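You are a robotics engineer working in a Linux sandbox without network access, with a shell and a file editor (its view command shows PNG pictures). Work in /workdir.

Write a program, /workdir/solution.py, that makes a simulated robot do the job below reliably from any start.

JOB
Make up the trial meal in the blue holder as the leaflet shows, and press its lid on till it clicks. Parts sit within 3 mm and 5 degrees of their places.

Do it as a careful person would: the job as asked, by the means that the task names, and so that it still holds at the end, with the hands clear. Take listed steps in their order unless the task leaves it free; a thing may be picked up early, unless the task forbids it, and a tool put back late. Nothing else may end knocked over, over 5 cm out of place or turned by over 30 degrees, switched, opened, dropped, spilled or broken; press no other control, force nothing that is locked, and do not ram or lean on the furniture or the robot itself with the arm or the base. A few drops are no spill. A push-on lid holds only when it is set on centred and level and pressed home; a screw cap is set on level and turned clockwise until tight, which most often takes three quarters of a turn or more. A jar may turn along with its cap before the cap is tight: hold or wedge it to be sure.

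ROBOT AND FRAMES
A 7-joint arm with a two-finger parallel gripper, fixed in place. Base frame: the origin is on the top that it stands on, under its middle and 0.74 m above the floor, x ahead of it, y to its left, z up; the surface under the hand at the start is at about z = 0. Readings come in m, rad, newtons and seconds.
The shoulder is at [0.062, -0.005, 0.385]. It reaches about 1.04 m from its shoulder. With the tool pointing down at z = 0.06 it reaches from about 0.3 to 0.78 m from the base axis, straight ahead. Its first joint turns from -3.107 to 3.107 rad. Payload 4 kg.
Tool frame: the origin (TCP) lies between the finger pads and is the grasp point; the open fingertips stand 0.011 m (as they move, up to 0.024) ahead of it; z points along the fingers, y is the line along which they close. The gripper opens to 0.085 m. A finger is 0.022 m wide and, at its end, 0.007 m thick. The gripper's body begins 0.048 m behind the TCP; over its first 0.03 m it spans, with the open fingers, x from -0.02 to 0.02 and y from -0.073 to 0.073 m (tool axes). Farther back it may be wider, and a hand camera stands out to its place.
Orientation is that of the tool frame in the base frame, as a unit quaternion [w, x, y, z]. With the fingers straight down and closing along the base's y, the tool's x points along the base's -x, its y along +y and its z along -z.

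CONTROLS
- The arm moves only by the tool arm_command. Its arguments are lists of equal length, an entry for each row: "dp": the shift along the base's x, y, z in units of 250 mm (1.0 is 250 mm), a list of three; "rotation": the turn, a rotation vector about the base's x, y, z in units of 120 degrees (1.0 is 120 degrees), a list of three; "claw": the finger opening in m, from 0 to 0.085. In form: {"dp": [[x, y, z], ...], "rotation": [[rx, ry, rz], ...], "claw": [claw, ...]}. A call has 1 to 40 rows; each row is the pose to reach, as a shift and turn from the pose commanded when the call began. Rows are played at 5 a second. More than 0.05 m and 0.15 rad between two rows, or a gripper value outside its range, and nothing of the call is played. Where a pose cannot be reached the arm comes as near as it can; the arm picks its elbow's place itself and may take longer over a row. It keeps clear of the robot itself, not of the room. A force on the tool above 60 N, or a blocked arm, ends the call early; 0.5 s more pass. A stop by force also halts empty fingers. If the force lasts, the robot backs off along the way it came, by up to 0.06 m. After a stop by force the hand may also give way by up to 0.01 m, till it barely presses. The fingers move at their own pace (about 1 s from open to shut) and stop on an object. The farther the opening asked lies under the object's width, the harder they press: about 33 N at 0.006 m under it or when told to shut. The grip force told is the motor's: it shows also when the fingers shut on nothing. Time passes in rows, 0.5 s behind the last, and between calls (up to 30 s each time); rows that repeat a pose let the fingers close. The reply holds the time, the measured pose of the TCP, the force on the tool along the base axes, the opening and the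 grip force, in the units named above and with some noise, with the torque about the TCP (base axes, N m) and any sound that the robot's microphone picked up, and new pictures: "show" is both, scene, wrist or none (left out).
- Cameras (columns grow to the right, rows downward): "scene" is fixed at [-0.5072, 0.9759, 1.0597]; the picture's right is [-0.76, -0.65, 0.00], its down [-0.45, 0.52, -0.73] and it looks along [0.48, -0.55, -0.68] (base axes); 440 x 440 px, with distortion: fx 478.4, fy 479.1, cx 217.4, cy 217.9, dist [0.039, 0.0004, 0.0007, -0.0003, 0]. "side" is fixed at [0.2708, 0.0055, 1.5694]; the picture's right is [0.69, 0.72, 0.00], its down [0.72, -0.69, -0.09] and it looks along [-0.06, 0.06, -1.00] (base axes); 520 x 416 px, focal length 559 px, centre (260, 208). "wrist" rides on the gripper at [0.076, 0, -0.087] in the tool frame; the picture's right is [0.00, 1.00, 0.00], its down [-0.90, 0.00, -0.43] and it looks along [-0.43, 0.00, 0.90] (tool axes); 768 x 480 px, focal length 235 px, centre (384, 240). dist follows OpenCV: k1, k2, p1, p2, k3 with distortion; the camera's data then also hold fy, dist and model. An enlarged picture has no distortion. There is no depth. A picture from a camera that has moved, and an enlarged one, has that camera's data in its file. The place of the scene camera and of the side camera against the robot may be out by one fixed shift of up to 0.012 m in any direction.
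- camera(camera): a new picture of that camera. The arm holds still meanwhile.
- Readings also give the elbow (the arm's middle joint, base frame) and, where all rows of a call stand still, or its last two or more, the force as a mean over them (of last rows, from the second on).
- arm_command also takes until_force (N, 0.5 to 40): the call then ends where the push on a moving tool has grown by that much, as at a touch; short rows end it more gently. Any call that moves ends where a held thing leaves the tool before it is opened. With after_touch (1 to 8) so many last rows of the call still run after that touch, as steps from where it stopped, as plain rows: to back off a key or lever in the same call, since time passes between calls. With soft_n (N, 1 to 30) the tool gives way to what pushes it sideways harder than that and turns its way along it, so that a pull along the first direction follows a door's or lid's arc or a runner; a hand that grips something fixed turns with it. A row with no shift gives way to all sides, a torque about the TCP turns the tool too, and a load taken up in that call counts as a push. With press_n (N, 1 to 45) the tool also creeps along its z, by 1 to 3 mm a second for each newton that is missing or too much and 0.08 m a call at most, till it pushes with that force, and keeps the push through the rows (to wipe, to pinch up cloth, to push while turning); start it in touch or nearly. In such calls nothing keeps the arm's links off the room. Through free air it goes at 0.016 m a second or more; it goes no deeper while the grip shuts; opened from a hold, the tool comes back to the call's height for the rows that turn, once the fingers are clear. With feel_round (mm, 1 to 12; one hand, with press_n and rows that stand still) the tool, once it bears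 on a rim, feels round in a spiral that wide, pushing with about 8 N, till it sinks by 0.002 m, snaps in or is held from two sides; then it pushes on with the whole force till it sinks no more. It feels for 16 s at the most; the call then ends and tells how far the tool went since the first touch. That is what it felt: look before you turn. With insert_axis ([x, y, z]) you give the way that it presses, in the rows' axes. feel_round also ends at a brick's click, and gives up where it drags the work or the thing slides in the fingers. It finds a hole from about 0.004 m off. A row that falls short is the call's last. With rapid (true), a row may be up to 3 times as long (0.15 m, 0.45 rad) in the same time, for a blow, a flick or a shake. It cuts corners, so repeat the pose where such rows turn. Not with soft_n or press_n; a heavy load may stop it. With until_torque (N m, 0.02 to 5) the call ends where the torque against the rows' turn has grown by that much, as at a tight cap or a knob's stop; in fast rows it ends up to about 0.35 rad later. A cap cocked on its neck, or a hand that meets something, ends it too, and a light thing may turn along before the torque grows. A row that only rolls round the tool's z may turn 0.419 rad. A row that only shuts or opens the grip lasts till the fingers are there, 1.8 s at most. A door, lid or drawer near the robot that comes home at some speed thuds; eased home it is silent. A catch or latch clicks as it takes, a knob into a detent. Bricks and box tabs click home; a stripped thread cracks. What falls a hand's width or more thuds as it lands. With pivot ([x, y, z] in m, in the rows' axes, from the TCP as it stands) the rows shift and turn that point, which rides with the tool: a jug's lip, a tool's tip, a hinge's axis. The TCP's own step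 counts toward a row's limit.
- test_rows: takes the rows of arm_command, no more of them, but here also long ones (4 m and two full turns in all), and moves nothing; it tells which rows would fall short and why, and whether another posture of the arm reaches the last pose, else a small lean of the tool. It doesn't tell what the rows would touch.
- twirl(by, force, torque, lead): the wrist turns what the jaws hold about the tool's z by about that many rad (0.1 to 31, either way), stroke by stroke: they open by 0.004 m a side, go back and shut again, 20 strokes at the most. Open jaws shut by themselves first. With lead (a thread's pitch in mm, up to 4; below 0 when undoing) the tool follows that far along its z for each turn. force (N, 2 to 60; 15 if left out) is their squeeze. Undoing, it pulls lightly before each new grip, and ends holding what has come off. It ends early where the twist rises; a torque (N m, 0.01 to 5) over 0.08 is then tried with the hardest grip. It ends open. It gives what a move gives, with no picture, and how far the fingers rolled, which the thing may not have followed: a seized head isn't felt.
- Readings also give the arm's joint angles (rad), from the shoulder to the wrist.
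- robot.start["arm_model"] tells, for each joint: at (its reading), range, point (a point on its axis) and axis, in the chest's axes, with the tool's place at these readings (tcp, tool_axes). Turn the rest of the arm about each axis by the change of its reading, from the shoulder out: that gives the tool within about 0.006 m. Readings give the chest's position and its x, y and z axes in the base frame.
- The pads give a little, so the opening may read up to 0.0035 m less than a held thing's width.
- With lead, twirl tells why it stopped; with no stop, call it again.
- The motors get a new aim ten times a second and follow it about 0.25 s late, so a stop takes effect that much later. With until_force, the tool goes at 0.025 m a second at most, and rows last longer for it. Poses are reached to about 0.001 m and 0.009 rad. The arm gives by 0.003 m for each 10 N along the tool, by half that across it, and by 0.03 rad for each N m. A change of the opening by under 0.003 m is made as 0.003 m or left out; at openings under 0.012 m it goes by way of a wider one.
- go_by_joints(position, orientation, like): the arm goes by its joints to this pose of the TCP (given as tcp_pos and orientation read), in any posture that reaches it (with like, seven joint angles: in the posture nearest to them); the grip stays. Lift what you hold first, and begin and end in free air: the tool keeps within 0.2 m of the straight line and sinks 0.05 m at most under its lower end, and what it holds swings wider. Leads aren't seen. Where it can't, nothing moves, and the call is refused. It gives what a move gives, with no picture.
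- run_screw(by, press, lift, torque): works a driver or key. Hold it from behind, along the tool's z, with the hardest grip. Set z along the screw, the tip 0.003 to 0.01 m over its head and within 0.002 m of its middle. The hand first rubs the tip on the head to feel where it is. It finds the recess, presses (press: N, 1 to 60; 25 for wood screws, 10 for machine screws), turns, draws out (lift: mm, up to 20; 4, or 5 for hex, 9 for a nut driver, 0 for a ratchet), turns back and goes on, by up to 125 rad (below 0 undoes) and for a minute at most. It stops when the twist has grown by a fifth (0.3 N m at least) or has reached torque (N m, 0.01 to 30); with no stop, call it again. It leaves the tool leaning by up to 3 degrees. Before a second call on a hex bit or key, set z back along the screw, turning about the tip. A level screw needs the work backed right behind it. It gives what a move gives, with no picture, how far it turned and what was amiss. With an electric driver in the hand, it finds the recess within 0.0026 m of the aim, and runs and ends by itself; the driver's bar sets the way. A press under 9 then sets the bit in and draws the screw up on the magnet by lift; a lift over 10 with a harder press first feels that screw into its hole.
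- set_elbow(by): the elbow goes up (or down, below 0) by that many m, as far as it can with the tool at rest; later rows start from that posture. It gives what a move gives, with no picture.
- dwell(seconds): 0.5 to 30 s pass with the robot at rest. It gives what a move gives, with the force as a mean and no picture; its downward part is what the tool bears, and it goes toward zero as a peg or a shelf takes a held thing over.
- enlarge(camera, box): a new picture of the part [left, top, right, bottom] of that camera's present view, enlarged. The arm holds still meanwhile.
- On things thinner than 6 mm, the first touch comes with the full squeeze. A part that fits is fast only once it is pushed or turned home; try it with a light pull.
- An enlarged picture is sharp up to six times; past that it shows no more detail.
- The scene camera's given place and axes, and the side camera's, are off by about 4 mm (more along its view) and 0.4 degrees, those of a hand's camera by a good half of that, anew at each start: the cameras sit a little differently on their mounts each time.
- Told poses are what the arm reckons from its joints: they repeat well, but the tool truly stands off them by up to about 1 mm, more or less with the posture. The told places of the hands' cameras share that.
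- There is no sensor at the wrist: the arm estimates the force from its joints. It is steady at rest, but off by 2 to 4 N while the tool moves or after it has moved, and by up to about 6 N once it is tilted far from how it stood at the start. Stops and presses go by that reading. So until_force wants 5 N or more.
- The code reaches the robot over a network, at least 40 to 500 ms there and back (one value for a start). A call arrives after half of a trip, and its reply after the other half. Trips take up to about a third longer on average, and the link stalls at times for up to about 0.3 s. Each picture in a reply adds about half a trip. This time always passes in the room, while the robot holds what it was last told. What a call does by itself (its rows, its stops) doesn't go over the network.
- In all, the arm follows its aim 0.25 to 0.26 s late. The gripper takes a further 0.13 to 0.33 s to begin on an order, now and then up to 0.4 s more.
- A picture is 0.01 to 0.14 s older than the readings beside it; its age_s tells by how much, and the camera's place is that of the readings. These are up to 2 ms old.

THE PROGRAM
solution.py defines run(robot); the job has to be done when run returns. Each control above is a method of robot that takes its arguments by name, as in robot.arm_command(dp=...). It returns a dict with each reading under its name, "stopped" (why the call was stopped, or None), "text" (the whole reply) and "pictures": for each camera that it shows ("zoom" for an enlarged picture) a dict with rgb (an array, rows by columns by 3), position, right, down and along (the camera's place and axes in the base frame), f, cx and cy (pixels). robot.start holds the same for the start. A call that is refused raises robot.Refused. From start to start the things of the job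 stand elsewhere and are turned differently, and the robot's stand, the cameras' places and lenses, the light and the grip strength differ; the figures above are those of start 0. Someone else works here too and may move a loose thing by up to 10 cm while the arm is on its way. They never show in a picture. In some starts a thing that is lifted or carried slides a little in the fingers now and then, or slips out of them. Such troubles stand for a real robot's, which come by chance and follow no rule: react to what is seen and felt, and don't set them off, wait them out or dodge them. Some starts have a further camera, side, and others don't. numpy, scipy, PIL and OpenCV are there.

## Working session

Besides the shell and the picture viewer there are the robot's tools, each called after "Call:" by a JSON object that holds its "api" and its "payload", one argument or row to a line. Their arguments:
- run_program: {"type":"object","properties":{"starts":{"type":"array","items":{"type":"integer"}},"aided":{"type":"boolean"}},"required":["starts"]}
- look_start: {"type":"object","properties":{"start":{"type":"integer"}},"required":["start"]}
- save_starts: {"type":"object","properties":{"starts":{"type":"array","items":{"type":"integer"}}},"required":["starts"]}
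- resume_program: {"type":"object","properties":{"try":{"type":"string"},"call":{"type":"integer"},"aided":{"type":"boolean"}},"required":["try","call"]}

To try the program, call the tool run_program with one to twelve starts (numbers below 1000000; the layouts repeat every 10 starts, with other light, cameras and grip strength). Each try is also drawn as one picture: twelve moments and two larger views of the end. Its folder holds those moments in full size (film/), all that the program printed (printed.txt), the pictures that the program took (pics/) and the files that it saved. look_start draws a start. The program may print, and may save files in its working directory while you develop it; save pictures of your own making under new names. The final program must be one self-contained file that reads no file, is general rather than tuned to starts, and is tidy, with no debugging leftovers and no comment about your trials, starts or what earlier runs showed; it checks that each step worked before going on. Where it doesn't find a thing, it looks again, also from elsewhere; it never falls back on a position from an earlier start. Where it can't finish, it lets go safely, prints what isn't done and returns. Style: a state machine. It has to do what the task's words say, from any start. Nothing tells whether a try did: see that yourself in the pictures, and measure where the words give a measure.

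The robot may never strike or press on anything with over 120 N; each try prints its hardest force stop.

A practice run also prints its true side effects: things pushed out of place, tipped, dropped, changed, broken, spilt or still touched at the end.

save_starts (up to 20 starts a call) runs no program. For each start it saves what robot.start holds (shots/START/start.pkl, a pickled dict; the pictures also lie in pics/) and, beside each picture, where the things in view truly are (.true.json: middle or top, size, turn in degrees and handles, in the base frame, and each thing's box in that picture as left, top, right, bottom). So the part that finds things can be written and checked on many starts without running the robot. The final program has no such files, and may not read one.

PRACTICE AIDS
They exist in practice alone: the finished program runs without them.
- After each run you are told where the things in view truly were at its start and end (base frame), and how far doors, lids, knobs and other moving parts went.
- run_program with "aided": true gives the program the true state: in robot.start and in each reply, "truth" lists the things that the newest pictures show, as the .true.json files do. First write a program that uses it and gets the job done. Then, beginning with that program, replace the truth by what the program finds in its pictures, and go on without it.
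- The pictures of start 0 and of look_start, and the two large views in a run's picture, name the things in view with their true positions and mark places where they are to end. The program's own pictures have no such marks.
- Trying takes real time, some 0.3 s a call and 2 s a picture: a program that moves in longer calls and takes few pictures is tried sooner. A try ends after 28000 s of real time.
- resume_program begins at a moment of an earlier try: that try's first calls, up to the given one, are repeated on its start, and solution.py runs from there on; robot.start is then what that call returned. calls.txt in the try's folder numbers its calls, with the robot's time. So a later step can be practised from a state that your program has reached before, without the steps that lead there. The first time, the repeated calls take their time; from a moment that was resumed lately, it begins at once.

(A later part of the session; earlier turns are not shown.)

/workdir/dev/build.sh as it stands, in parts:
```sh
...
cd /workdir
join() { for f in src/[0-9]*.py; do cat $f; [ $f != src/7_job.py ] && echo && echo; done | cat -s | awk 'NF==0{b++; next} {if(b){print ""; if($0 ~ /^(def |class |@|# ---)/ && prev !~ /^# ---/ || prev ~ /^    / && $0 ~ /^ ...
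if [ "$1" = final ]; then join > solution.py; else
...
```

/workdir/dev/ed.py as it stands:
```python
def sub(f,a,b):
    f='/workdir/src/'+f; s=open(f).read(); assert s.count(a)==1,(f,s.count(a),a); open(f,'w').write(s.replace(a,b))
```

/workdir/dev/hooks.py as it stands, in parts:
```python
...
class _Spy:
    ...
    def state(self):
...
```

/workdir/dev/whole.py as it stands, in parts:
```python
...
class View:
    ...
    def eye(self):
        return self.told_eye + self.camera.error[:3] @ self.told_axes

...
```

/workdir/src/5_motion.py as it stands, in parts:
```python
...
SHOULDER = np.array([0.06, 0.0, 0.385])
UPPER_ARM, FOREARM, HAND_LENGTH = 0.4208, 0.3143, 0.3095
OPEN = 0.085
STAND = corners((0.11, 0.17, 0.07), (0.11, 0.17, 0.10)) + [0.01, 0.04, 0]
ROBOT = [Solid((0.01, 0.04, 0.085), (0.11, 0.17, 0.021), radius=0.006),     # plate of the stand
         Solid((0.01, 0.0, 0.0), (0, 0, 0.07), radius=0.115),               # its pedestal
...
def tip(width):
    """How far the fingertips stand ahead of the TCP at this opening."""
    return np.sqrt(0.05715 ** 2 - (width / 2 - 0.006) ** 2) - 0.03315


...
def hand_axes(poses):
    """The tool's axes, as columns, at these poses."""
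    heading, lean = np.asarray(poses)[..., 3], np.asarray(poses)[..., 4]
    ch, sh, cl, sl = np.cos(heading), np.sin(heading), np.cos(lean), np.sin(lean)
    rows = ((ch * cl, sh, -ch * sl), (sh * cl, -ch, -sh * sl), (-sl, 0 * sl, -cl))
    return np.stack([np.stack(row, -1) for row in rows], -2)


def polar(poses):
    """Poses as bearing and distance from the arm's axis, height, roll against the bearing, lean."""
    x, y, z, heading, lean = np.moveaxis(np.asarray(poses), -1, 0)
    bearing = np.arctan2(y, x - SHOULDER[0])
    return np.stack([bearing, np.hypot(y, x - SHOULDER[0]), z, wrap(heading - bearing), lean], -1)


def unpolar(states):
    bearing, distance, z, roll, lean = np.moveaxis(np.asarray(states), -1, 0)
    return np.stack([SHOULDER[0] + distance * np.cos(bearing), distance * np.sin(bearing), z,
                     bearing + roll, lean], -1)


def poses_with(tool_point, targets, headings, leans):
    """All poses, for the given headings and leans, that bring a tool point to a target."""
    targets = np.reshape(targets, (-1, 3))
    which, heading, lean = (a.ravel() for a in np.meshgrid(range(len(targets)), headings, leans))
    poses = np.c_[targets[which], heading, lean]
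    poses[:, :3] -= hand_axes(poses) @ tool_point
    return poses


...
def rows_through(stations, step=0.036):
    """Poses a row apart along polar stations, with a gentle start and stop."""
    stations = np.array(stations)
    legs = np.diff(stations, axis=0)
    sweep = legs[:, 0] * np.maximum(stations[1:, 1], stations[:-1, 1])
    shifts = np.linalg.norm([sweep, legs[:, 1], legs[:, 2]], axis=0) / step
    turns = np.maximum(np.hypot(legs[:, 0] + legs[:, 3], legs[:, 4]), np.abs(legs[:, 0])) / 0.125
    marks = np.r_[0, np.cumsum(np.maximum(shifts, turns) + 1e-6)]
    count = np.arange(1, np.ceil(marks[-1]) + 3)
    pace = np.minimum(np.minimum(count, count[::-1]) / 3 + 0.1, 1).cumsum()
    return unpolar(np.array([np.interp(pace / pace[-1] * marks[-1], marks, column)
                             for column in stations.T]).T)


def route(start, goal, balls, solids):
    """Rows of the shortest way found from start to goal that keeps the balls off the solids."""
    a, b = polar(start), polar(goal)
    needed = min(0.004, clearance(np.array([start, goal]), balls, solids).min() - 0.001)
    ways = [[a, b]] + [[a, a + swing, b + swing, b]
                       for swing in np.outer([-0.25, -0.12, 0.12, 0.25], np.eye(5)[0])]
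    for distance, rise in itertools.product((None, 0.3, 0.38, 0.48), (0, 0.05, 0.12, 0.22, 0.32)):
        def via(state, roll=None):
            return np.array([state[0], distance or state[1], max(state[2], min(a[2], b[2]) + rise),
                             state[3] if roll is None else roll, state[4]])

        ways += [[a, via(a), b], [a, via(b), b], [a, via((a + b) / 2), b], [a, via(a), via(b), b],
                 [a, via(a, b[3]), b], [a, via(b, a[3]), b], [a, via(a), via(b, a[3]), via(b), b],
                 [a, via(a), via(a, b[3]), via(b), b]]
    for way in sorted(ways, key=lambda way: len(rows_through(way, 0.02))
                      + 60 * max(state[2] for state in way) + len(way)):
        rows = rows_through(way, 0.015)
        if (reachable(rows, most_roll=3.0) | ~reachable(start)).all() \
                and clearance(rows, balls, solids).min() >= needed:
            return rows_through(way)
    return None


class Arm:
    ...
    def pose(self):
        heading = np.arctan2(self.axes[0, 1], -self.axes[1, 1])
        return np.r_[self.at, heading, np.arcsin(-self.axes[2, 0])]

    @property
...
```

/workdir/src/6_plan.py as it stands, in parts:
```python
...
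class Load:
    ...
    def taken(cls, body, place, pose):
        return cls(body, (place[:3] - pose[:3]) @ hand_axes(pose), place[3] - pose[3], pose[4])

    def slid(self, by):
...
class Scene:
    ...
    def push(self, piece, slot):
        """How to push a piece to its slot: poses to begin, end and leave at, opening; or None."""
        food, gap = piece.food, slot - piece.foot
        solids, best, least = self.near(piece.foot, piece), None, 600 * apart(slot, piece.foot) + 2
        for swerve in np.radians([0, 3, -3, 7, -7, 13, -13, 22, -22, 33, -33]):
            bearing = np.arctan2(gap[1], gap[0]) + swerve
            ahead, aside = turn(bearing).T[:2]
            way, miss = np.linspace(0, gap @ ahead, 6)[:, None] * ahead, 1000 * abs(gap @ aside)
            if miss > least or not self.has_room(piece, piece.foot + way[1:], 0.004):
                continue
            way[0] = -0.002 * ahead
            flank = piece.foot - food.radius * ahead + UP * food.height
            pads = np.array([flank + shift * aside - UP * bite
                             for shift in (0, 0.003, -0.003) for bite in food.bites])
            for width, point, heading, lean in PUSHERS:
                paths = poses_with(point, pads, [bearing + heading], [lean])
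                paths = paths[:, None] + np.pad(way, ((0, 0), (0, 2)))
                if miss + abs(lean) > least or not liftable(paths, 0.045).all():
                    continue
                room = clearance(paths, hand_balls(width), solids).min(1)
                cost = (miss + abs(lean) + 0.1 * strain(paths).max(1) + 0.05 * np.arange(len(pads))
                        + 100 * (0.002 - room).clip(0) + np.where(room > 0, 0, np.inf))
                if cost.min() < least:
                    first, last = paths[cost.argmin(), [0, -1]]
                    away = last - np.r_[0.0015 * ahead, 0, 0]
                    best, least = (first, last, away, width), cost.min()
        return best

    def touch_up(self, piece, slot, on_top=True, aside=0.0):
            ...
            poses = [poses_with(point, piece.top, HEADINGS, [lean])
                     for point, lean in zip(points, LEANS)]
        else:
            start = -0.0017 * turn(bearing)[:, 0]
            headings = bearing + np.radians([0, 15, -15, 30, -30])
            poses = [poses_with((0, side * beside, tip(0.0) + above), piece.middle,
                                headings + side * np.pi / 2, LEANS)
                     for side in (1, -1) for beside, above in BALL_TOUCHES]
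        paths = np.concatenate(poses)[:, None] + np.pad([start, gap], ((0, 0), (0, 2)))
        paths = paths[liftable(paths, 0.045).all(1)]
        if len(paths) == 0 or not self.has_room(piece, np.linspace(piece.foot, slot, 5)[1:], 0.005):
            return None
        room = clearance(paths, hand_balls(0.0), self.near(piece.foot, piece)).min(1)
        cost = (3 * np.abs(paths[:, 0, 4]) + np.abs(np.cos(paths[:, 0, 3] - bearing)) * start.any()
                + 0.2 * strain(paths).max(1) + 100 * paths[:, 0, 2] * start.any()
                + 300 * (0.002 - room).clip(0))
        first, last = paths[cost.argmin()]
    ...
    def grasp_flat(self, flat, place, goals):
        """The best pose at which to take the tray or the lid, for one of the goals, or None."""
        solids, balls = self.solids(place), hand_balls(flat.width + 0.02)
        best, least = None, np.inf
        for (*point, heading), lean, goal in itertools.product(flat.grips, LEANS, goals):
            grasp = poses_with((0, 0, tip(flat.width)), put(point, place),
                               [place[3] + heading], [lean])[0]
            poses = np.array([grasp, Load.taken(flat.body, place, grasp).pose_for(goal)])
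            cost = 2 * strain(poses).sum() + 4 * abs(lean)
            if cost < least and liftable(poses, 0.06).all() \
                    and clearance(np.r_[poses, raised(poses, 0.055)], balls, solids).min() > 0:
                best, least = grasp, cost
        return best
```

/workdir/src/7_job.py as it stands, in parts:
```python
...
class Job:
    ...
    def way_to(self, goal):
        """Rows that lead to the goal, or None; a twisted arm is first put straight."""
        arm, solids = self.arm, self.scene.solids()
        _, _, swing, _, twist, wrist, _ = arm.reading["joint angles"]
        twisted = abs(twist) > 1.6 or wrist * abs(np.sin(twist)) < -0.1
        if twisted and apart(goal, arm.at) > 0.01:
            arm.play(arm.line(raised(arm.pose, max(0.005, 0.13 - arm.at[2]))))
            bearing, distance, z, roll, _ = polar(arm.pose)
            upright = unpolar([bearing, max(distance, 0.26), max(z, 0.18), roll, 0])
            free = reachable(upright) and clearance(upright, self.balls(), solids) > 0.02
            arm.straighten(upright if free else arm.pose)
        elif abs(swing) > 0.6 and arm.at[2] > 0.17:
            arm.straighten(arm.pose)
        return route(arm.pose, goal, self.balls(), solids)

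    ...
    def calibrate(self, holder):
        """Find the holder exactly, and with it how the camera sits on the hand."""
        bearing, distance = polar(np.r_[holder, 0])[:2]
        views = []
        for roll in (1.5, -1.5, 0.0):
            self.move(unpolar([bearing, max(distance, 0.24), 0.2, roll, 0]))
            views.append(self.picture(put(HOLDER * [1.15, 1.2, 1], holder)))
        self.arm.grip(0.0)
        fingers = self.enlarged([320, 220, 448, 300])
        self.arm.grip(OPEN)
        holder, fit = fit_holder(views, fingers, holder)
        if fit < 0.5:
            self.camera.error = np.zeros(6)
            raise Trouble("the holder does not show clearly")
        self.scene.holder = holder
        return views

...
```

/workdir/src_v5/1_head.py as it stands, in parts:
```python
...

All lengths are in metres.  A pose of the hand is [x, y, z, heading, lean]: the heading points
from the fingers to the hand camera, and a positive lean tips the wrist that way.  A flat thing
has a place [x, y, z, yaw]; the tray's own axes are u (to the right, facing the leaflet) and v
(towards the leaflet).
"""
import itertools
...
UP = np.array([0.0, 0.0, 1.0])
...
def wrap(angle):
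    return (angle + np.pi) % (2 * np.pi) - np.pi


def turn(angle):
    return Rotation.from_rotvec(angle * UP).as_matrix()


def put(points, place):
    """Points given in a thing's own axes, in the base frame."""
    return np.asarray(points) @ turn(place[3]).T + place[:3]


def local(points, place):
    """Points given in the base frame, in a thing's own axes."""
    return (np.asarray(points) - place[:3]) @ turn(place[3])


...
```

View /workdir/v/a.png

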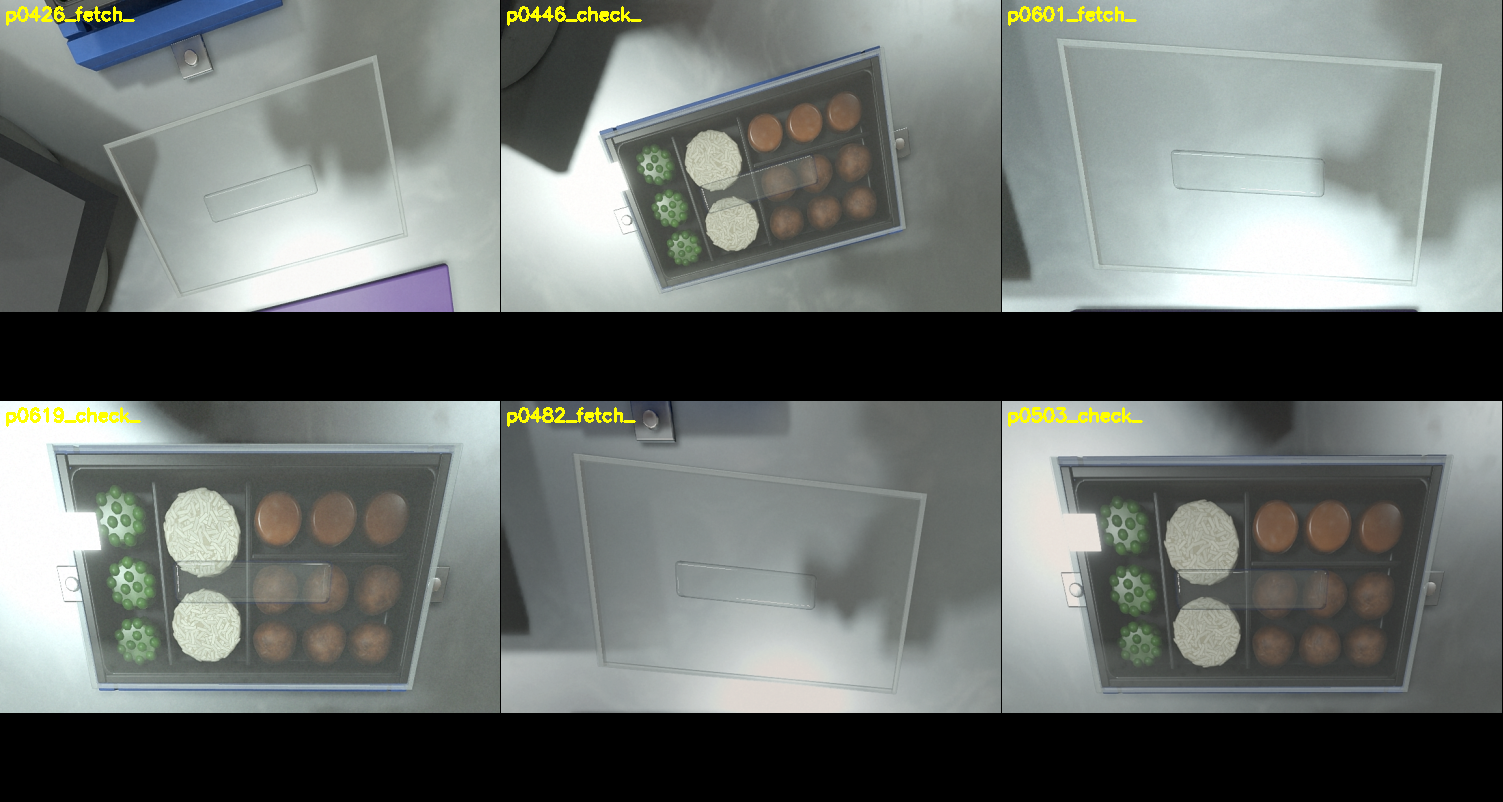

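```bash
cd /workdir; rm -rf src_v6; cp -r src src_v6; cd dev; python3 - <<'E'
from ed import sub
sub('1_head.py', '''All lengths are in metres.  A pose of the hand is [x, y, z, heading, lean]: the heading points
from the fingers to the hand camera, and a positive lean tips the wrist that way.  A flat thing
has a place [x, y, z, yaw]; the tray's own axes are u (to the right, facing the leaflet) and v
(towards the leaflet).
''', '''All lengths are in metres.  A pose of the hand is [x, y, z, heading, lean, bank]: the heading
points from the fingers to the hand camera, a positive lean tips the wrist that way, and a bank
tips it sideways.  A flat thing has a place [x, y, z, yaw], with a lean and a bank too if it lies
askew; the tray's own axes are u (to the right, facing the leaflet) and v (towards the leaflet).
''')
sub('1_head.py', '''def turn(angle):
    return Rotation.from_rotvec(angle * UP).as_matrix()


def put(points, place):
    """Points given in a thing's own axes, in the base frame."""
    return np.asarray(points) @ turn(place[3]).T + place[:3]


def local(points, place):
    """Points given in the base frame, in a thing's own axes."""
    return (np.asarray(points) - place[:3]) @ turn(place[3])
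''', '''def turn(heading, lean=0.0, bank=0.0):
    """Axes, as columns, turned about z, then about their own y, then about their own x."""
    (ch, cl, cb), (sh, sl, sb) = np.cos([heading, lean, bank]), np.sin([heading, lean, bank])
    axes = np.array([(ch * cl, ch * sl * sb - sh * cb, ch * sl * cb + sh * sb),
                     (sh * cl, sh * sl * sb + ch * cb, sh * sl * cb - ch * sb),
                     (-sl, cl * sb, cl * cb)])
    return np.moveaxis(axes, (0, 1), (-2, -1))


def angles_of(axes):
    """The heading, lean and bank of these axes."""
    return np.array([np.arctan2(axes[1, 0], axes[0, 0]), np.arcsin(-axes[2, 0]),
                     np.arctan2(axes[2, 1], axes[2, 2])])


def put(points, place):
    """Points given in a thing's own axes, in the base frame."""
    return np.asarray(points) @ turn(*place[3:]).T + place[:3]


def local(points, place):
    """Points given in the base frame, in a thing's own axes."""
    return (np.asarray(points) - place[:3]) @ turn(*place[3:])
''')
sub('5_motion.py', '''    heading, lean = np.asarray(poses)[..., 3], np.asarray(poses)[..., 4]
    ch, sh, cl, sl = np.cos(heading), np.sin(heading), np.cos(lean), np.sin(lean)
    rows = ((ch * cl, sh, -ch * sl), (sh * cl, -ch, -sh * sl), (-sl, 0 * sl, -cl))
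    return np.stack([np.stack(row, -1) for row in rows], -2)


def polar(poses):
    """Poses as bearing and distance from the arm's axis, height, roll against the bearing, lean."""
    x, y, z, heading, lean = np.moveaxis(np.asarray(poses), -1, 0)
    bearing = np.arctan2(y, x - SHOULDER[0])
    return np.stack([bearing, np.hypot(y, x - SHOULDER[0]), z, wrap(heading - bearing), lean], -1)


def unpolar(states):
    bearing, distance, z, roll, lean = np.moveaxis(np.asarray(states), -1, 0)
    return np.stack([SHOULDER[0] + distance * np.cos(bearing), distance * np.sin(bearing), z,
                     bearing + roll, lean], -1)
''', '''    return np.ascontiguousarray(turn(*np.moveaxis(np.asarray(poses), -1, 0)[3:])) * DOWNWARD


def polar(poses):
    """Poses by bearing and distance from the arm's axis, with a roll against that for heading."""
    x, y, z, heading, *tilt = np.moveaxis(np.asarray(poses), -1, 0)
    bearing = np.arctan2(y, x - SHOULDER[0])
    return np.stack([bearing, np.hypot(y, x - SHOULDER[0]), z, wrap(heading - bearing), *tilt], -1)


def unpolar(states):
    bearing, distance, z, roll, *tilt = np.moveaxis(np.asarray(states), -1, 0)
    return np.stack([SHOULDER[0] + distance * np.cos(bearing), distance * np.sin(bearing), z,
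                     bearing + roll, *tilt], -1)
''')
sub('5_motion.py', '''OPEN = 0.085
''', '''OPEN = 0.085
DOWNWARD = np.array([1, -1, -1])    # takes level axes to those of a hand that points down
''')
sub('5_motion.py', "poses = np.c_[targets[which], heading, lean]", "poses = np.c_[targets[which], heading, lean, 0 * lean]")
sub('5_motion.py', '''    turns = np.maximum(np.hypot(legs[:, 0] + legs[:, 3], legs[:, 4]), np.abs(legs[:, 0])) / 0.125
''', '''    turns = np.hypot(legs[:, 0] + legs[:, 3], np.hypot(legs[:, 4], legs[:, 5]))
    turns = np.maximum(turns, np.abs(legs[:, 0])) / 0.125
''')
sub('5_motion.py', "np.eye(5)[0]", "np.eye(6)[0]")
sub('5_motion.py', "state[3] if roll is None else roll, state[4]])", "state[3] if roll is None else roll, *state[4:]])")
sub('5_motion.py', '''        heading = np.arctan2(self.axes[0, 1], -self.axes[1, 1])
        return np.r_[self.at, heading, np.arcsin(-self.axes[2, 0])]
''', '''        return np.r_[self.at, angles_of(self.axes * DOWNWARD)]
''')
sub('6_plan.py', '''        return cls(body, (place[:3] - pose[:3]) @ hand_axes(pose), place[3] - pose[3], pose[4])
''', '''        heading, lean, _ = angles_of(turn(*place[3:]).T @ turn(*pose[3:]))
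        return cls(body, (place[:3] - pose[:3]) @ hand_axes(pose), -heading, lean)
''')
sub('6_plan.py', "np.pad(way, ((0, 0), (0, 2)))", "np.pad(way, ((0, 0), (0, 3)))")
sub('6_plan.py', "np.r_[0.0015 * ahead, 0, 0]", "np.r_[0.0015 * ahead, 0, 0, 0]")
sub('6_plan.py', "np.pad([start, gap], ((0, 0), (0, 2)))", "np.pad([start, gap], ((0, 0), (0, 3)))")
sub('6_plan.py', '''            grasp = poses_with((0, 0, tip(flat.width)), put(point, place),
                               [place[3] + heading], [lean])[0]
''', '''            own = poses_with((0, 0, tip(flat.width)), point, [heading], [lean])[0]
            grasp = np.r_[put(own[:3], place), angles_of(turn(*place[3:]) @ turn(*own[3:]))]
''')
sub('7_job.py', '''            bearing, distance, z, roll, _ = polar(arm.pose)
            upright = unpolar([bearing, max(distance, 0.26), max(z, 0.18), roll, 0])''', '''            bearing, distance, z, roll = polar(arm.pose)[:4]
            upright = unpolar([bearing, max(distance, 0.26), max(z, 0.18), roll, 0, 0])''')
sub('7_job.py', "bearing, distance = polar(np.r_[holder, 0])[:2]", "bearing, distance = polar(holder)[:2]")
sub('7_job.py', "unpolar([bearing, max(distance, 0.24), 0.2, roll, 0])", "unpolar([bearing, max(distance, 0.24), 0.2, roll, 0, 0])")
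E
grep -n "put(.*pose\|local(.*pose\|, 0, 0\]\|\[0, 0, 0" ../src/*.py | cut -c1-150; time python3 fake.py 1 2>&1 | tail -8 | cut -c1-400
```

```text
../src/2_things.py:137:    axes = turn(place[3]) @ Rotation.from_rotvec([-LEAFLET_LEAN, 0, 0]).as_matrix()
../src/4_find.py:81:    side = np.array([LEAFLET_WIDTH / 2 + margin, 0, 0])
../src/4_find.py:124:        points = put(heights + (offsets + u)[:, None, None] * [1, 0, 0], place)
../src/6_plan.py:38:        return replace(self, foot=self.foot + [by, 0, 0])
../src/6_plan.py:42:        body = (self.points() - self.foot) @ hand_axes([0, 0, 0, 0, lean]).T
../src/6_plan.py:47:        return self.body @ turn(self.yaw).T @ hand_axes([0, 0, 0, 0, self.lean]) + self.foot
../src/6_plan.py:218:                    away = last - np.r_[0.0015 * ahead, 0, 0, 0]
../src/7_job.py:37:            upright = unpolar([bearing, max(distance, 0.26), max(z, 0.18), roll, 0, 0])
../src/7_job.py:154:            self.move(unpolar([bearing, max(distance, 0.24), 0.2, roll, 0, 0]))
../src/7_job.py:474:        arm.play(raised(first, [0.002, 0.001, 0, 0]))
../src/7_job.py:481:        arm.play(raised(away, [0, 0, 0.001, 0.003, 0.008]))
../src/7_job.py:497:        goals = [raised(scene.tray, LID_SEAT) + [0, 0, 0, yaw] for yaw in (0, np.pi)]
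../src/7_job.py:506:        goals = [raised(scene.tray, LID_SEAT) + [0, 0, 0, yaw] for yaw in (0, np.pi)]
The meal is made up and closed.
1 14 rows 2461 calls 309 nudges 11 aside 0 m4/-6 m1/0 m3/0 m1/0 m3/0 m3/4 g1/4 g9/12 g9/0 r5/16 r3/8 p1/20 p1/16 p12/12 122s
real	2m3.484s
user	2m3.178s
sys	0m0.191s
```

```bash
cd /workdir; wc -l src/*.py; cat src/7_job.py
```

```text
  100 src/1_head.py
  143 src/2_things.py
  220 src/3_vision.py
  316 src/4_find.py
  268 src/5_motion.py
  352 src/6_plan.py
  588 src/7_job.py
 1987 total
# ------------------------------------------------------------------------------------ the job

CARRY_HEIGHT = 0.058    # of the underside of what is carried
HOVER_HEIGHT = 0.07     # of the empty fingertips between things
TOLERANCE = 0.003
GOOD, FAIR, POOR = 0.0015, 0.0019, 0.0025       # errors of place, by the trouble that they are worth
SWEEP = ((60, -15), (25, -15), (-10, -15), (-45, -15), (-80, -15), (-120, -8),
         (-85, 3), (-35, 3), (15, 3), (50, 3), (80, -3))    # bearings and leans, in degrees
MOST_STEPS, MOST_TROUBLES, MOST_SEARCHES = 500, 30, 4
MOST_SHOVES, MOST_TRIES = 3, 14     # without effect, and in all for one slot


class Job:
    """A state machine: each state is a method that returns the next one, or None at the end."""

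    def __init__(self, robot):
        self.robot, self.arm, self.camera = robot, Arm(robot), Camera(robot.start)
        self.scene = Scene()
        self.seated = self.closed = False
        self.piece = self.slot = None       # the chosen piece, and where it belongs
        self.spot = None        # where in the tray it is let go, or is shoved to
        self.load = self.origin = None      # what the hand holds, and where a tray or lid lay
        self.missed = None      # where the tray or the lid last failed to show under the hand
        self.overview = None    # the latest view of the seated tray
        self.searches, self.tries = 0, Counter()

    # ---- moving and looking

    def way_to(self, goal):
        """Rows that lead to the goal, or None; a twisted arm is first put straight."""
        arm, solids = self.arm, self.scene.solids()
        _, _, swing, _, twist, wrist, _ = arm.reading["joint angles"]
        twisted = abs(twist) > 1.6 or wrist * abs(np.sin(twist)) < -0.1
        if twisted and apart(goal, arm.at) > 0.01:
            arm.play(arm.line(raised(arm.pose, max(0.005, 0.13 - arm.at[2]))))
            bearing, distance, z, roll = polar(arm.pose)[:4]
            upright = unpolar([bearing, max(distance, 0.26), max(z, 0.18), roll, 0, 0])
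            free = reachable(upright) and clearance(upright, self.balls(), solids) > 0.02
            arm.straighten(upright if free else arm.pose)
        elif abs(swing) > 0.6 and arm.at[2] > 0.17:
            arm.straighten(arm.pose)
        return route(arm.pose, goal, self.balls(), solids)

    def balls(self):
        balls = hand_balls(max(self.arm.opening, self.arm.claw))
        return balls if self.load is None else np.r_[balls, self.load.balls()]

    def move(self, goal, exact=False):
        rows = self.way_to(goal)
        if rows is None:
            raise Trouble("there is no free way for the hand")
        self.arm.follow(rows, exact)
        if self.load is not None and not self.arm.holds:
            raise Trouble("the hand has lost what it held")

    def descend(self, goal, short=0.0):
        """Go straight down to a pose, or at most so far short of it, feeling for what is there."""
        if self.arm.touch(goal) and self.arm.tcp[2] > goal[2] + short:
            self.scene.blocked.append(goal)
            raise Trouble("the fingers met something on their way down")

    def let_go(self, width):
        self.arm.grip(width)
        self.load = None
        self.arm.rise(max(0.012, HOVER_HEIGHT + tip(width) - self.arm.at[2]))

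    def enlarged(self, box):
        reply = self.robot.enlarge(camera="wrist", box=[int(edge) for edge in box])
        return View(reply["pictures"]["zoom"], self.camera)

    def picture(self, points):
        """An enlarged picture of the hand camera that holds these points."""
        pixels = camera_pixels(self.arm.pose, points)
        return self.enlarged([*pixels.min(0).clip(0, CAMERA_SIZE - 24),
                              *pixels.max(0).clip(24, CAMERA_SIZE)])

    def look(self, points, eye):
        """Bring the camera as near to eye as it gets with the points in sight; take a picture."""
        poses = self.scene.viewpoints(points, eye, self.arm.pose, self.balls())
        for pose in itertools.islice(poses, 5):
            rows = self.way_to(pose)
            if rows is not None:
                self.arm.follow(rows)
                return self.picture(points)
        raise Trouble("there is no place to look from")

    def sweep(self):
        """Pictures of the whole table from high above it."""
        views = []
        for bearing, lean in np.radians(SWEEP):
            eye = put((0.45, 0, 0.62), [SHOULDER[0], 0, 0, bearing])
            self.move(poses_with(CAMERA_AT, eye, [bearing], [lean])[0])
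            views.append(self.enlarged([172, 0, 596, FINGER_ROW]))
        return views

    def loose_on(self, plan, close):
        """The pieces that show on a plan, but for those in the seated tray."""
        return [piece for piece in recognise(find_pieces(plan, close), self.scene.loose)
                if not (self.seated and self.scene.in_holder(piece))]

    def refresh(self, views, centre, half):
        """Bring the list of loose food up to date round a place; returns what shows there."""
        scene = self.scene
        plan = Plan(views, np.r_[centre[:2], 0.024, 0], (half + 0.035,) * 2, 0.0015)
        seen = [piece for piece in self.loose_on(plan, close=True)
                if apart(piece.foot, centre) < half]
        others = [piece for piece in scene.loose if apart(piece.foot, centre) > half - 0.01
                  and all(apart(piece.foot, other.foot) > 0.02 for other in seen)]
        scene.loose = seen + others
        return seen

    def slide(self):
        """How far the piece in the fingers seems to have slid along the pads."""
        arm, food = self.arm, self.piece.food
        middle = arm.at + arm.axes @ self.load.foot + UP * food.height / 2
        view = self.picture(around(middle, food.radius + 0.016))

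        def shape(values):
            return view.tcp + self.load.slid(*values).points() @ view.tool_axes.T

        def between_pads(points):
            return np.abs((points - view.tcp) @ view.tool_axes[:, 1]) < 0.75 * food.radius

        values, fit = fit_body([view], shape, [0.0], stages_for(food.signal),
                               prior=lambda values: values / 0.002, usable=between_pads)
        return values[0] * (fit > 0.4)

    # ---- states: getting to know the table

    def begin(self):
        """Find the holder and the leaflet behind it."""
        scene = self.scene
        self.arm.rise(0.42 - self.arm.at[2])
        views = self.sweep()
        self.camera.white = white_of(views)
        plan = Plan(views, np.array([0.25, 0, 0.018, 0]), (0.55, 0.7), 0.003)
        holder = find_slab(plan, plan.map("blue") > 0.06, HOLDER)
        if holder is None:
            raise Trouble("the holder is not in sight")
        holder[3] += np.pi * (local(SHOULDER, holder)[1] > 0)
        scene.leaflet = find_leaflet(views, holder)
        if scene.leaflet is None:
            raise Trouble("the leaflet is not in sight")
        close = self.calibrate(holder)
        self.take_stock(views, close=False)
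        self.refresh(close, scene.holder[:3], 0.1)
        return self.decide

    def calibrate(self, holder):
        """Find the holder exactly, and with it how the camera sits on the hand."""
        bearing, distance = polar(holder)[:2]
        views = []
        for roll in (1.5, -1.5, 0.0):
            self.move(unpolar([bearing, max(distance, 0.24), 0.2, roll, 0, 0]))
            views.append(self.picture(put(HOLDER * [1.15, 1.2, 1], holder)))
        self.arm.grip(0.0)
        fingers = self.enlarged([320, 220, 448, 300])
        self.arm.grip(OPEN)
        holder, fit = fit_holder(views, fingers, holder)
        if fit < 0.5:
            self.camera.error = np.zeros(6)
            raise Trouble("the holder does not show clearly")
        self.scene.holder = holder
        return views

    def take_stock(self, views, close):
        """Map the table from the views; returns the state to go on with."""
        scene = self.scene
        scene.table, plan = (Plan(views, raised(scene.holder, z), WORK_AREA, 0.0025, scene.blinds())
                             for z in (0.005, 0.024))
        scene.mats, scene.lid = find_mats(scene.table), find_lid(scene.table)
        scene.loose = self.loose_on(plan, close)
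        if not self.seated:
            scene.tray = find_slab(plan, plan.map("dark") > 0.72, TRAY)
        return self.inspect if self.seated else self.decide

    def survey(self):
        """Look over the whole table again."""
        return self.take_stock(self.sweep(), close=False)

    def search(self):
        """Look over the table from close by, patch by patch."""
        views = []
        for column, u in enumerate(np.linspace(-0.54, 0.54, 7)):
            for v in np.array([-0.36, -0.18, 0, 0.18, 0.36])[::1 - column % 2 * 2]:
                centre = put((u, v, 0.012), self.scene.holder)
                with suppress(Trouble):
                    if apart(centre, SHOULDER) > 0.12:
                        views.append(self.look(around(centre, 0.11), centre + UP * 0.28))
        return self.take_stock(views, close=True) if views else self.survey

    def seek(self, name):
        """The state that looks for a missing thing, by turns from afar and from close by."""
        self.searches += 1
        print(f"looking for the {name}")
        if self.searches > MOST_SEARCHES:
            return self.finish
        return self.survey if self.searches % 2 else self.search

    def decide(self):
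        """Choose the next step, in the leaflet's order."""
        scene = self.scene
        self.piece = self.slot = None
        if not self.seated:
            self.piece = next(filter(scene.in_holder, scene.loose), None)
            return self.fetch_food if self.piece else self.fetch_tray
        unknown = [piece for piece in scene.inside if not piece.sure]
        if unknown:
            self.piece = max(unknown, key=scene.out_of_place)
            return self.examine
        for food in RECIPE:
            filling = sorted(enumerate(scene.filling(food)), key=lambda item: item[1][1] is None)
            for number, (self.slot, self.piece) in filling:
                step = self.put_right(number) if self.piece else self.choose_piece(food)
                if step:
                    self.tries[food, number] += 1
                    return step
        self.piece = self.slot = None
        return self.fetch_lid

    def choose_piece(self, food):
        """Pieces that are awkward to reach go first, while the tray leaves the hand most room."""
        stock = [piece for piece in self.scene.loose if piece.may_be(food)]
        if not self.scene.has_room(Piece(food, self.slot), self.slot, 0.005):
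            return self.finish
        if not stock:
            return self.seek(food.name)

        def merit(piece):
            plain = (piece.food is food) + 100 * min(piece.score, DOUBTFUL)
            return plain + abs(apart(piece.foot, SHOULDER) - 0.45) - piece.attempts

        self.piece = max(stock, key=merit)
        self.piece.food = food
        return self.fetch_food

    def put_right(self, number):
        """The state that mends the place of the chosen piece in the tray, if one is called for."""
        piece, tries = self.piece, self.tries[self.piece.food, number]
        error = apart(piece.foot, self.slot)
        if error < (GOOD if tries <= MOST_SHOVES else FAIR) or tries > MOST_TRIES:
            return None
        further = 0.0006 * min(piece.attempts, MOST_SHOVES)     # for one that has not followed
        aim = self.slot + (self.slot - piece.foot) * further / error
        shove, stuck = self.scene.shove(piece, aim), piece.attempts > MOST_SHOVES
        step = self.take_out() if error > POOR and (stuck or not shove) else None
        if shove and not step:
            self.spot, step = aim, self.nudge
        return step

    def take_out(self):
        """The state that takes the chosen piece from the tray, or makes room for that; or None."""
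        scene, piece, now = self.scene, self.piece, self.arm.pose
        just_failed = piece.attempts > MOST_SHOVES and piece.attempts % 2 == 0
        if not just_failed and scene.grasp(piece, now, ALL_LEANS):
            return self.fetch_food
        self.spot = scene.staging(piece, now)
        if self.spot is not None:
            return self.nudge
        piece.attempts += MOST_SHOVES
        return self.fetch_food if scene.grasp(piece, now, ALL_LEANS) else None

    # ---- states: the tray

    def still_there(self, flat, place):
        """Whether the tray or the lid, just under the hand, shows at its place."""
        def past_fingers(points):
            return camera_pixels(self.arm.pose, points)[..., 1] < FINGER_ROW

        return rim_shows(self.picture(put(flat.body * 1.15, place)), flat, place, past_fingers)

    def take_flat(self, flat, place, goals):
        """Take the tray or the lid, and note what the hand holds."""
        arm = self.arm
        grasp = self.scene.grasp_flat(flat, place, goals)
        if grasp is None:
            raise Trouble(f"there is no room for the fingers at the {flat.name}")
        arm.grip(flat.width + 0.024)
        self.move(raised(grasp, HOVER_HEIGHT - 0.012), exact=True)
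        found_again = self.missed is not None and apart(self.missed, place) < TOLERANCE
        if not found_again and not self.still_there(flat, place):
            self.missed = place
            raise Trouble(f"the {flat.name} does not show where it was")
        self.descend(grasp)
        if abs(arm.grip(0.0) - flat.width) > 0.003:
            raise Trouble(f"the fingers did not shut on the {flat.name}")
        self.load, self.origin, self.searches = Load.taken(flat.body, place, arm.measured), place, 0

    def lower_flat(self, goal):
        """Lower the tray or the lid onto its goal; returns by how much the hand stopped short."""
        arm, home = self.arm, self.load.pose_for(goal)
        self.move(raised(home, 0.042))
        arm.follow(arm.line(raised(home, 0.026)), exact=True)
        arm.touch(raised(home, -0.005))
        return arm.tcp[2] - home[2]

    def fetch_tray(self):
        scene = self.scene
        if scene.tray is None:
            return self.seek("tray")
        view = self.look(put(TRAY * [1.2, 1.3, 1], scene.tray), scene.tray[:3] + UP * 0.27)
        tray, fit = fit_flat([view], FLAT_TRAY, scene.tray, (0.015, 0.006, 0.002))
        if fit < 0.7:
            return self.seek("tray")
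        scene.tray = tray_way_round([view], tray)
        self.take_flat(FLAT_TRAY, scene.tray, [raised(scene.holder, HOLDER_FLOOR)])
        scene.tray = None
        self.arm.rise(0.05)
        return self.seat_tray

    def seat_tray(self):
        goal = raised(self.scene.holder, HOLDER_FLOOR)
        for _ in range(3):
            if self.lower_flat(goal) < 0.0105:
                self.let_go(0.02)
                self.scene.tray, self.seated = goal, True
                return self.inspect
            self.arm.rise(0.03)
        raise Trouble("the tray does not go into the holder")

    def inspect(self):
        """Look at the tray in the holder and at what lies in it."""
        scene = self.scene
        view = self.look(put(TRAY * [1.25, 1.4, 1], scene.tray), scene.tray[:3] + UP * 0.27)
        tray, fit = fit_flat([view], FLAT_TRAY, scene.tray, (0.005, 0.002))
        if fit < 0.5 or apart(tray, scene.holder) > 0.004:
            self.tries["tray"] += 1
            self.seated = bool(scene.inside) and self.tries["tray"] < MOST_SEARCHES
            if scene.inside and not self.seated:
                return self.finish
            raise Trouble("the tray does not sit in the holder")
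        before, scene.inside = scene.inside, recognise(find_contents([view], tray), scene.inside)
        for piece in scene.inside:
            piece.foot[2] = tray[2] + TRAY_FLOOR
            piece.foot = fit_piece([view], piece, [(piece.food.on_black, 0.005),
                                                   ("colour", 0.0025)]).foot
            old = min(before, key=lambda other: apart(other.foot, piece.foot), default=piece)
            piece.sure &= apart(old.foot, piece.foot) < 0.006
            piece.attempts = old.attempts * (apart(old.foot, piece.foot) < 0.012)
        scene.tray, self.overview = tray, view
        return self.decide

    def examine(self):
        """Find from all sides what an unexpected piece in the tray is, and how it lies."""
        scene, piece, views = self.scene, self.piece, [self.overview]
        for offset in rings((0.06, 0.19), count=4):
            with suppress(Trouble):
                views.append(self.look(around(piece.foot + UP * 0.025, piece.food.radius + 0.03),
                                       put(offset, np.r_[piece.foot, scene.tray[3]])))
        sight = views[0].eye - piece.middle
        feet = piece.foot + np.outer([0.002, 0.016, 0.03], sight / sight[2])
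        found = identify(views, piece, feet, piece.foot[2:], stages_for(piece.food.on_black))
        piece.food, piece.foot, piece.tilt = found.food, found.foot, found.tilt
        piece.sure = scene.lies_flat(piece)
        if found.score < 0.25:      # a glint on the tray, not a piece
            scene.inside.remove(piece)
        if piece.sure or piece not in scene.inside:
            return self.decide
        self.tries["strays"] += 1
        return self.tries["strays"] < 2 * MOST_TRIES and self.take_out() or self.finish

    # ---- states: the food

    def plan_grasp(self):
        """Choose where in the tray the piece is let go, if it can go there, and how to take it."""
        scene, piece, now = self.scene, self.piece, self.arm.pose
        if self.slot is not None and not np.any(piece.tilt):
            self.spot = scene.landing(piece, self.slot)
            grasp = scene.grasp(piece, now, LEANS, self.spot)
            if grasp:
                return grasp
        self.spot, grasp = None, scene.grasp(piece, now, ALL_LEANS)
        if not grasp:
            raise Trouble(f"there is no room for the fingers at a {piece.food.name}")
        return grasp

    def measure(self, views):
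        """Find from two views what the chosen piece on the table is, and just how it lies."""
        piece = self.piece
        if not shows(views[-1], piece):
            raise Trouble(f"a {piece.food.name} is not where it was")
        levels = [HOLDER_FLOOR] if self.scene.in_holder(piece) else [0, MAT_TOP]
        found = identify(views, piece, [piece.foot], levels, stages_for(piece.food.signal))
        if found.score < 0.45:
            raise Trouble(f"a {piece.food.name} does not show clearly")
        piece.food, piece.foot, piece.tilt, piece.sure = found.food, found.foot, found.tilt, True

    def fetch_food(self):
        """Take the chosen piece; one on the table is first looked at from two places."""
        arm, scene, piece, food = self.arm, self.scene, self.piece, self.piece.food
        on_table = piece in scene.loose
        if on_table:
            first = self.look(around(piece.middle, 0.045), piece.foot + UP * 0.2)
            seen = [near for near in self.refresh([first], piece.foot, 0.06) if near.may_be(food)]
            if not seen:
                missed = piece.score > DOUBTFUL and self.seated
                return self.seek(food.name) if missed else self.decide
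            piece = self.piece = min(seen, key=lambda other: apart(other.foot, piece.foot))
            piece.food, piece.foot[2] = food, MAT_TOP / 2
            piece.foot = fit_piece([first], piece, stages_for(food.signal)).foot
        grasp, width, arm.claw = self.plan_grasp()
        for _ in range(3):
            hover = raised(grasp, max(0.04, HOVER_HEIGHT + tip(arm.claw) - grasp[2]))
            self.move(hover)
            if not on_table:
                break
            self.measure([first, self.picture(around(piece.middle, food.radius + 0.014))])
            if piece.food is not food:
                return self.decide
            grasp, width, arm.claw = self.plan_grasp()
            if np.abs(wrap(grasp[3:] - hover[3:])).max() < 0.3:
                break
        self.move(raised(grasp, food.height + 0.005 if on_table else 0.035), exact=True)
        self.descend(grasp, 0.005 * (not on_table and piece.attempts > MOST_SHOVES))
        arm.pinch(food, width)
        if not arm.holds:
            raise Trouble(f"the fingers did not shut on a {food.name}")
        for pieces in (scene.loose, scene.inside):
            pieces[:] = [other for other in pieces if other is not piece]
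        self.load = Load.taken(piece.body - piece.foot, np.r_[piece.foot, 0], arm.measured)
        self.load.foot[1], self.searches = 0, 0     # the fingers have centred it
        arm.rise(max(0.02, CARRY_HEIGHT - piece.body[:, 2].min()))
        if self.spot is not None:
            return self.place_food
        self.load = self.load.leaning(righting(piece, grasp)[0])
        return self.put_aside

    def carry_food(self, spot):
        """Bring the piece over a spot; returns the pose at which to let it go, and its cost."""
        release, cost = self.scene.release(self.piece, self.load, spot)
        if not np.isfinite(cost):
            raise Trouble("there is no room to let go")
        foot = release[:3] + hand_axes(release) @ self.load.foot
        self.move(raised(release, max(0.012, CARRY_HEIGHT - foot[2])), exact=True)
        return release

    def place_food(self):
        """Put the piece into the tray; one that has slid in the fingers is first taken anew."""
        arm, scene, food = self.arm, self.scene, self.piece.food
        release = self.carry_food(self.spot)
        slide = self.slide()
        if abs(slide) > 0.0022:
            return self.put_aside
        self.load = self.load.slid(slide / 2)
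        release[:3] -= hand_axes(release)[:, 0] * slide / 2
        arm.touch(release)
        self.let_go(2 * food.radius + LET_GO)
        scene.inside.append(Piece(food, self.spot, sure=True))
        return self.inspect

    def put_aside(self):
        """Set down on the table whatever the hand holds."""
        arm, scene, piece = self.arm, self.scene, self.piece
        if piece is None:
            home = self.load.pose_for(self.origin)
            self.move(raised(home, 0.05))
            arm.touch(raised(home, -0.005))
            self.let_go(0.045)
            return self.survey
        spot = scene.free_spot(piece.food.radius)
        arm.touch(self.carry_food(spot))
        self.let_go(2 * piece.food.radius + 0.012)
        scene.loose.append(Piece(piece.food, spot, sure=True))
        return self.inspect if self.seated else self.decide

    def nudge(self):
        """Shift the chosen piece to its spot without lifting it."""
        arm = self.arm
        first, last, away, width = self.scene.shove(self.piece, self.spot)
        arm.grip(width)
        self.move(raised(first, HOVER_HEIGHT + tip(width) - first[2]))
        arm.follow(arm.line(raised(first, 0.028)), exact=True)
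        self.descend(raised(first, 0.004))
        arm.play(raised(first, [0.002, 0.001, 0, 0]))
        arm.touch(last, 8.0, 0.0015)
        self.piece.attempts += 1
        moved = replace(self.piece, foot=self.spot)
        if self.slot is not None and apart(self.spot, self.slot) < TOLERANCE:
            moved.attempts = 0
        self.scene.inside.append(moved)     # the next look tells which of the two it is
        arm.play(raised(away, [0, 0, 0.001, 0.003, 0.008]))
        self.let_go(width)
        return self.inspect

    # ---- states: the lid

    def fetch_lid(self):
        scene = self.scene
        if scene.lid is None:
            return self.seek("lid")
        points = put(LID_RIM * [1.2, 1.3, 1], scene.lid)
        views = [self.look(points, put((u, 0, 0.27), scene.lid)) for u in (0.06, -0.06)]
        lid, fit = fit_flat(views, FLAT_LID, scene.lid, (0.012, 0.006))
        if fit < 0.5:
            return self.seek("lid")
        scene.lid = lid
        goals = [raised(scene.tray, LID_SEAT) + [0, 0, 0, yaw] for yaw in (0, np.pi)]
        self.take_flat(FLAT_LID, lid, goals)
        scene.lid = None
        self.arm.rise(0.06)
        return self.press_lid

    def press_lid(self):
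        """Press the lid till it clicks; one that stays up on the rim is set on anew."""
        arm, scene = self.arm, self.scene
        goals = [raised(scene.tray, LID_SEAT) + [0, 0, 0, yaw] for yaw in (0, np.pi)]
        goal = min(goals, key=lambda goal: strain(self.load.pose_for(goal))
                   + 9 * ~reachable(self.load.pose_for(goal)))
        arm.clicked = down = False
        for force in (20, 25, 30):
            if not down and self.lower_flat(goal) > 0.018:
                raise Trouble("something is in the way of the lid")
            arm.touch(raised(arm.pose, -0.015), force, 0.002)
            if not arm.clicked:     # it bears on the rim: feel round for where it sinks
                arm.play([arm.pose] * 10, press_n=force, feel_round=4, insert_axis=[0, 0, -1])
                arm.take_measured()
            down = arm.tcp[2] - self.load.pose_for(goal)[2] < 0.003
            if arm.clicked:
                break
            if not down:
                arm.rise(0.03)
        if not (arm.clicked or down):
            raise Trouble("the lid does not go on")
        self.let_go(0.045)
        scene.lid = goal
        return self.check_lid

    def check_lid(self):
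        """See that the lid, with the hand off it, sits squarely on the tray."""
        scene = self.scene
        view = self.look(put(LID_RIM * [1.2, 1.3, 1], scene.lid), scene.lid[:3] + UP * 0.25)
        lid, fit = fit_flat([view], FLAT_LID, scene.lid, (0.006, 0.004))
        self.closed = self.arm.clicked and fit > 0.4 and apart(lid, scene.tray) < TOLERANCE
        return self.finish

    # ---- states: trouble, and the end

    def recover(self):
        """Get the hand clear and empty, and look at the table anew."""
        arm = self.arm
        if self.load is not None and arm.holds:
            arm.play(arm.line(raised(arm.pose, 0.02)))
            return self.put_aside
        if self.piece:
            self.piece.attempts += 1
        if self.load is not None or arm.holds:
            arm.grip(min(arm.opening + 0.009, OPEN))
        self.load = None
        arm.play(arm.line(raised(arm.pose, max(0.01, 0.12 - arm.at[2]))))
        return self.begin if self.scene.holder is None else self.survey

    def finish(self):
        """Let go of anything held, and tell what is not done."""
        arm = self.arm
        if self.load is not None and arm.holds:
            with suppress(Trouble):
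                arm.touch(raised(arm.pose, 0.015 - arm.at[2]))
            arm.grip(min(arm.opening + 0.01, OPEN))
        arm.play(arm.line(raised(arm.pose, max(0.0, 0.16 - arm.at[2]))))
        self.report()

    def report(self):
        undone = [] if self.seated else ["the tray is not in the holder with the meal in it"]
        for food in RECIPE if self.seated else ():
            for slot, piece in self.scene.filling(food):
                if piece is None:
                    undone.append(f"a {food.name} is missing")
                elif apart(piece.foot, slot) > TOLERANCE:
                    undone.append(f"a {food.name} lies {1000 * apart(piece.foot, slot):.1f} mm off")
        if not self.closed:
            undone.append("the lid is not pressed home")
        print(f"Not done: {'; '.join(undone)}." if undone else "The meal is made up and closed.")


def run(robot):
    job = Job(robot)
    state, troubles, steps = job.begin, 0, 0
    while state is not None:
        steps += 1
        if troubles >= MOST_TROUBLES or steps > MOST_STEPS:
            state = job.finish
        try:
            state = state()
        except (Trouble, robot.Refused) as trouble:
            print(f"{state.__name__}: {trouble}")
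            if state == job.finish:
                return job.report()
            state, troubles = job.recover, troubles + 1
```

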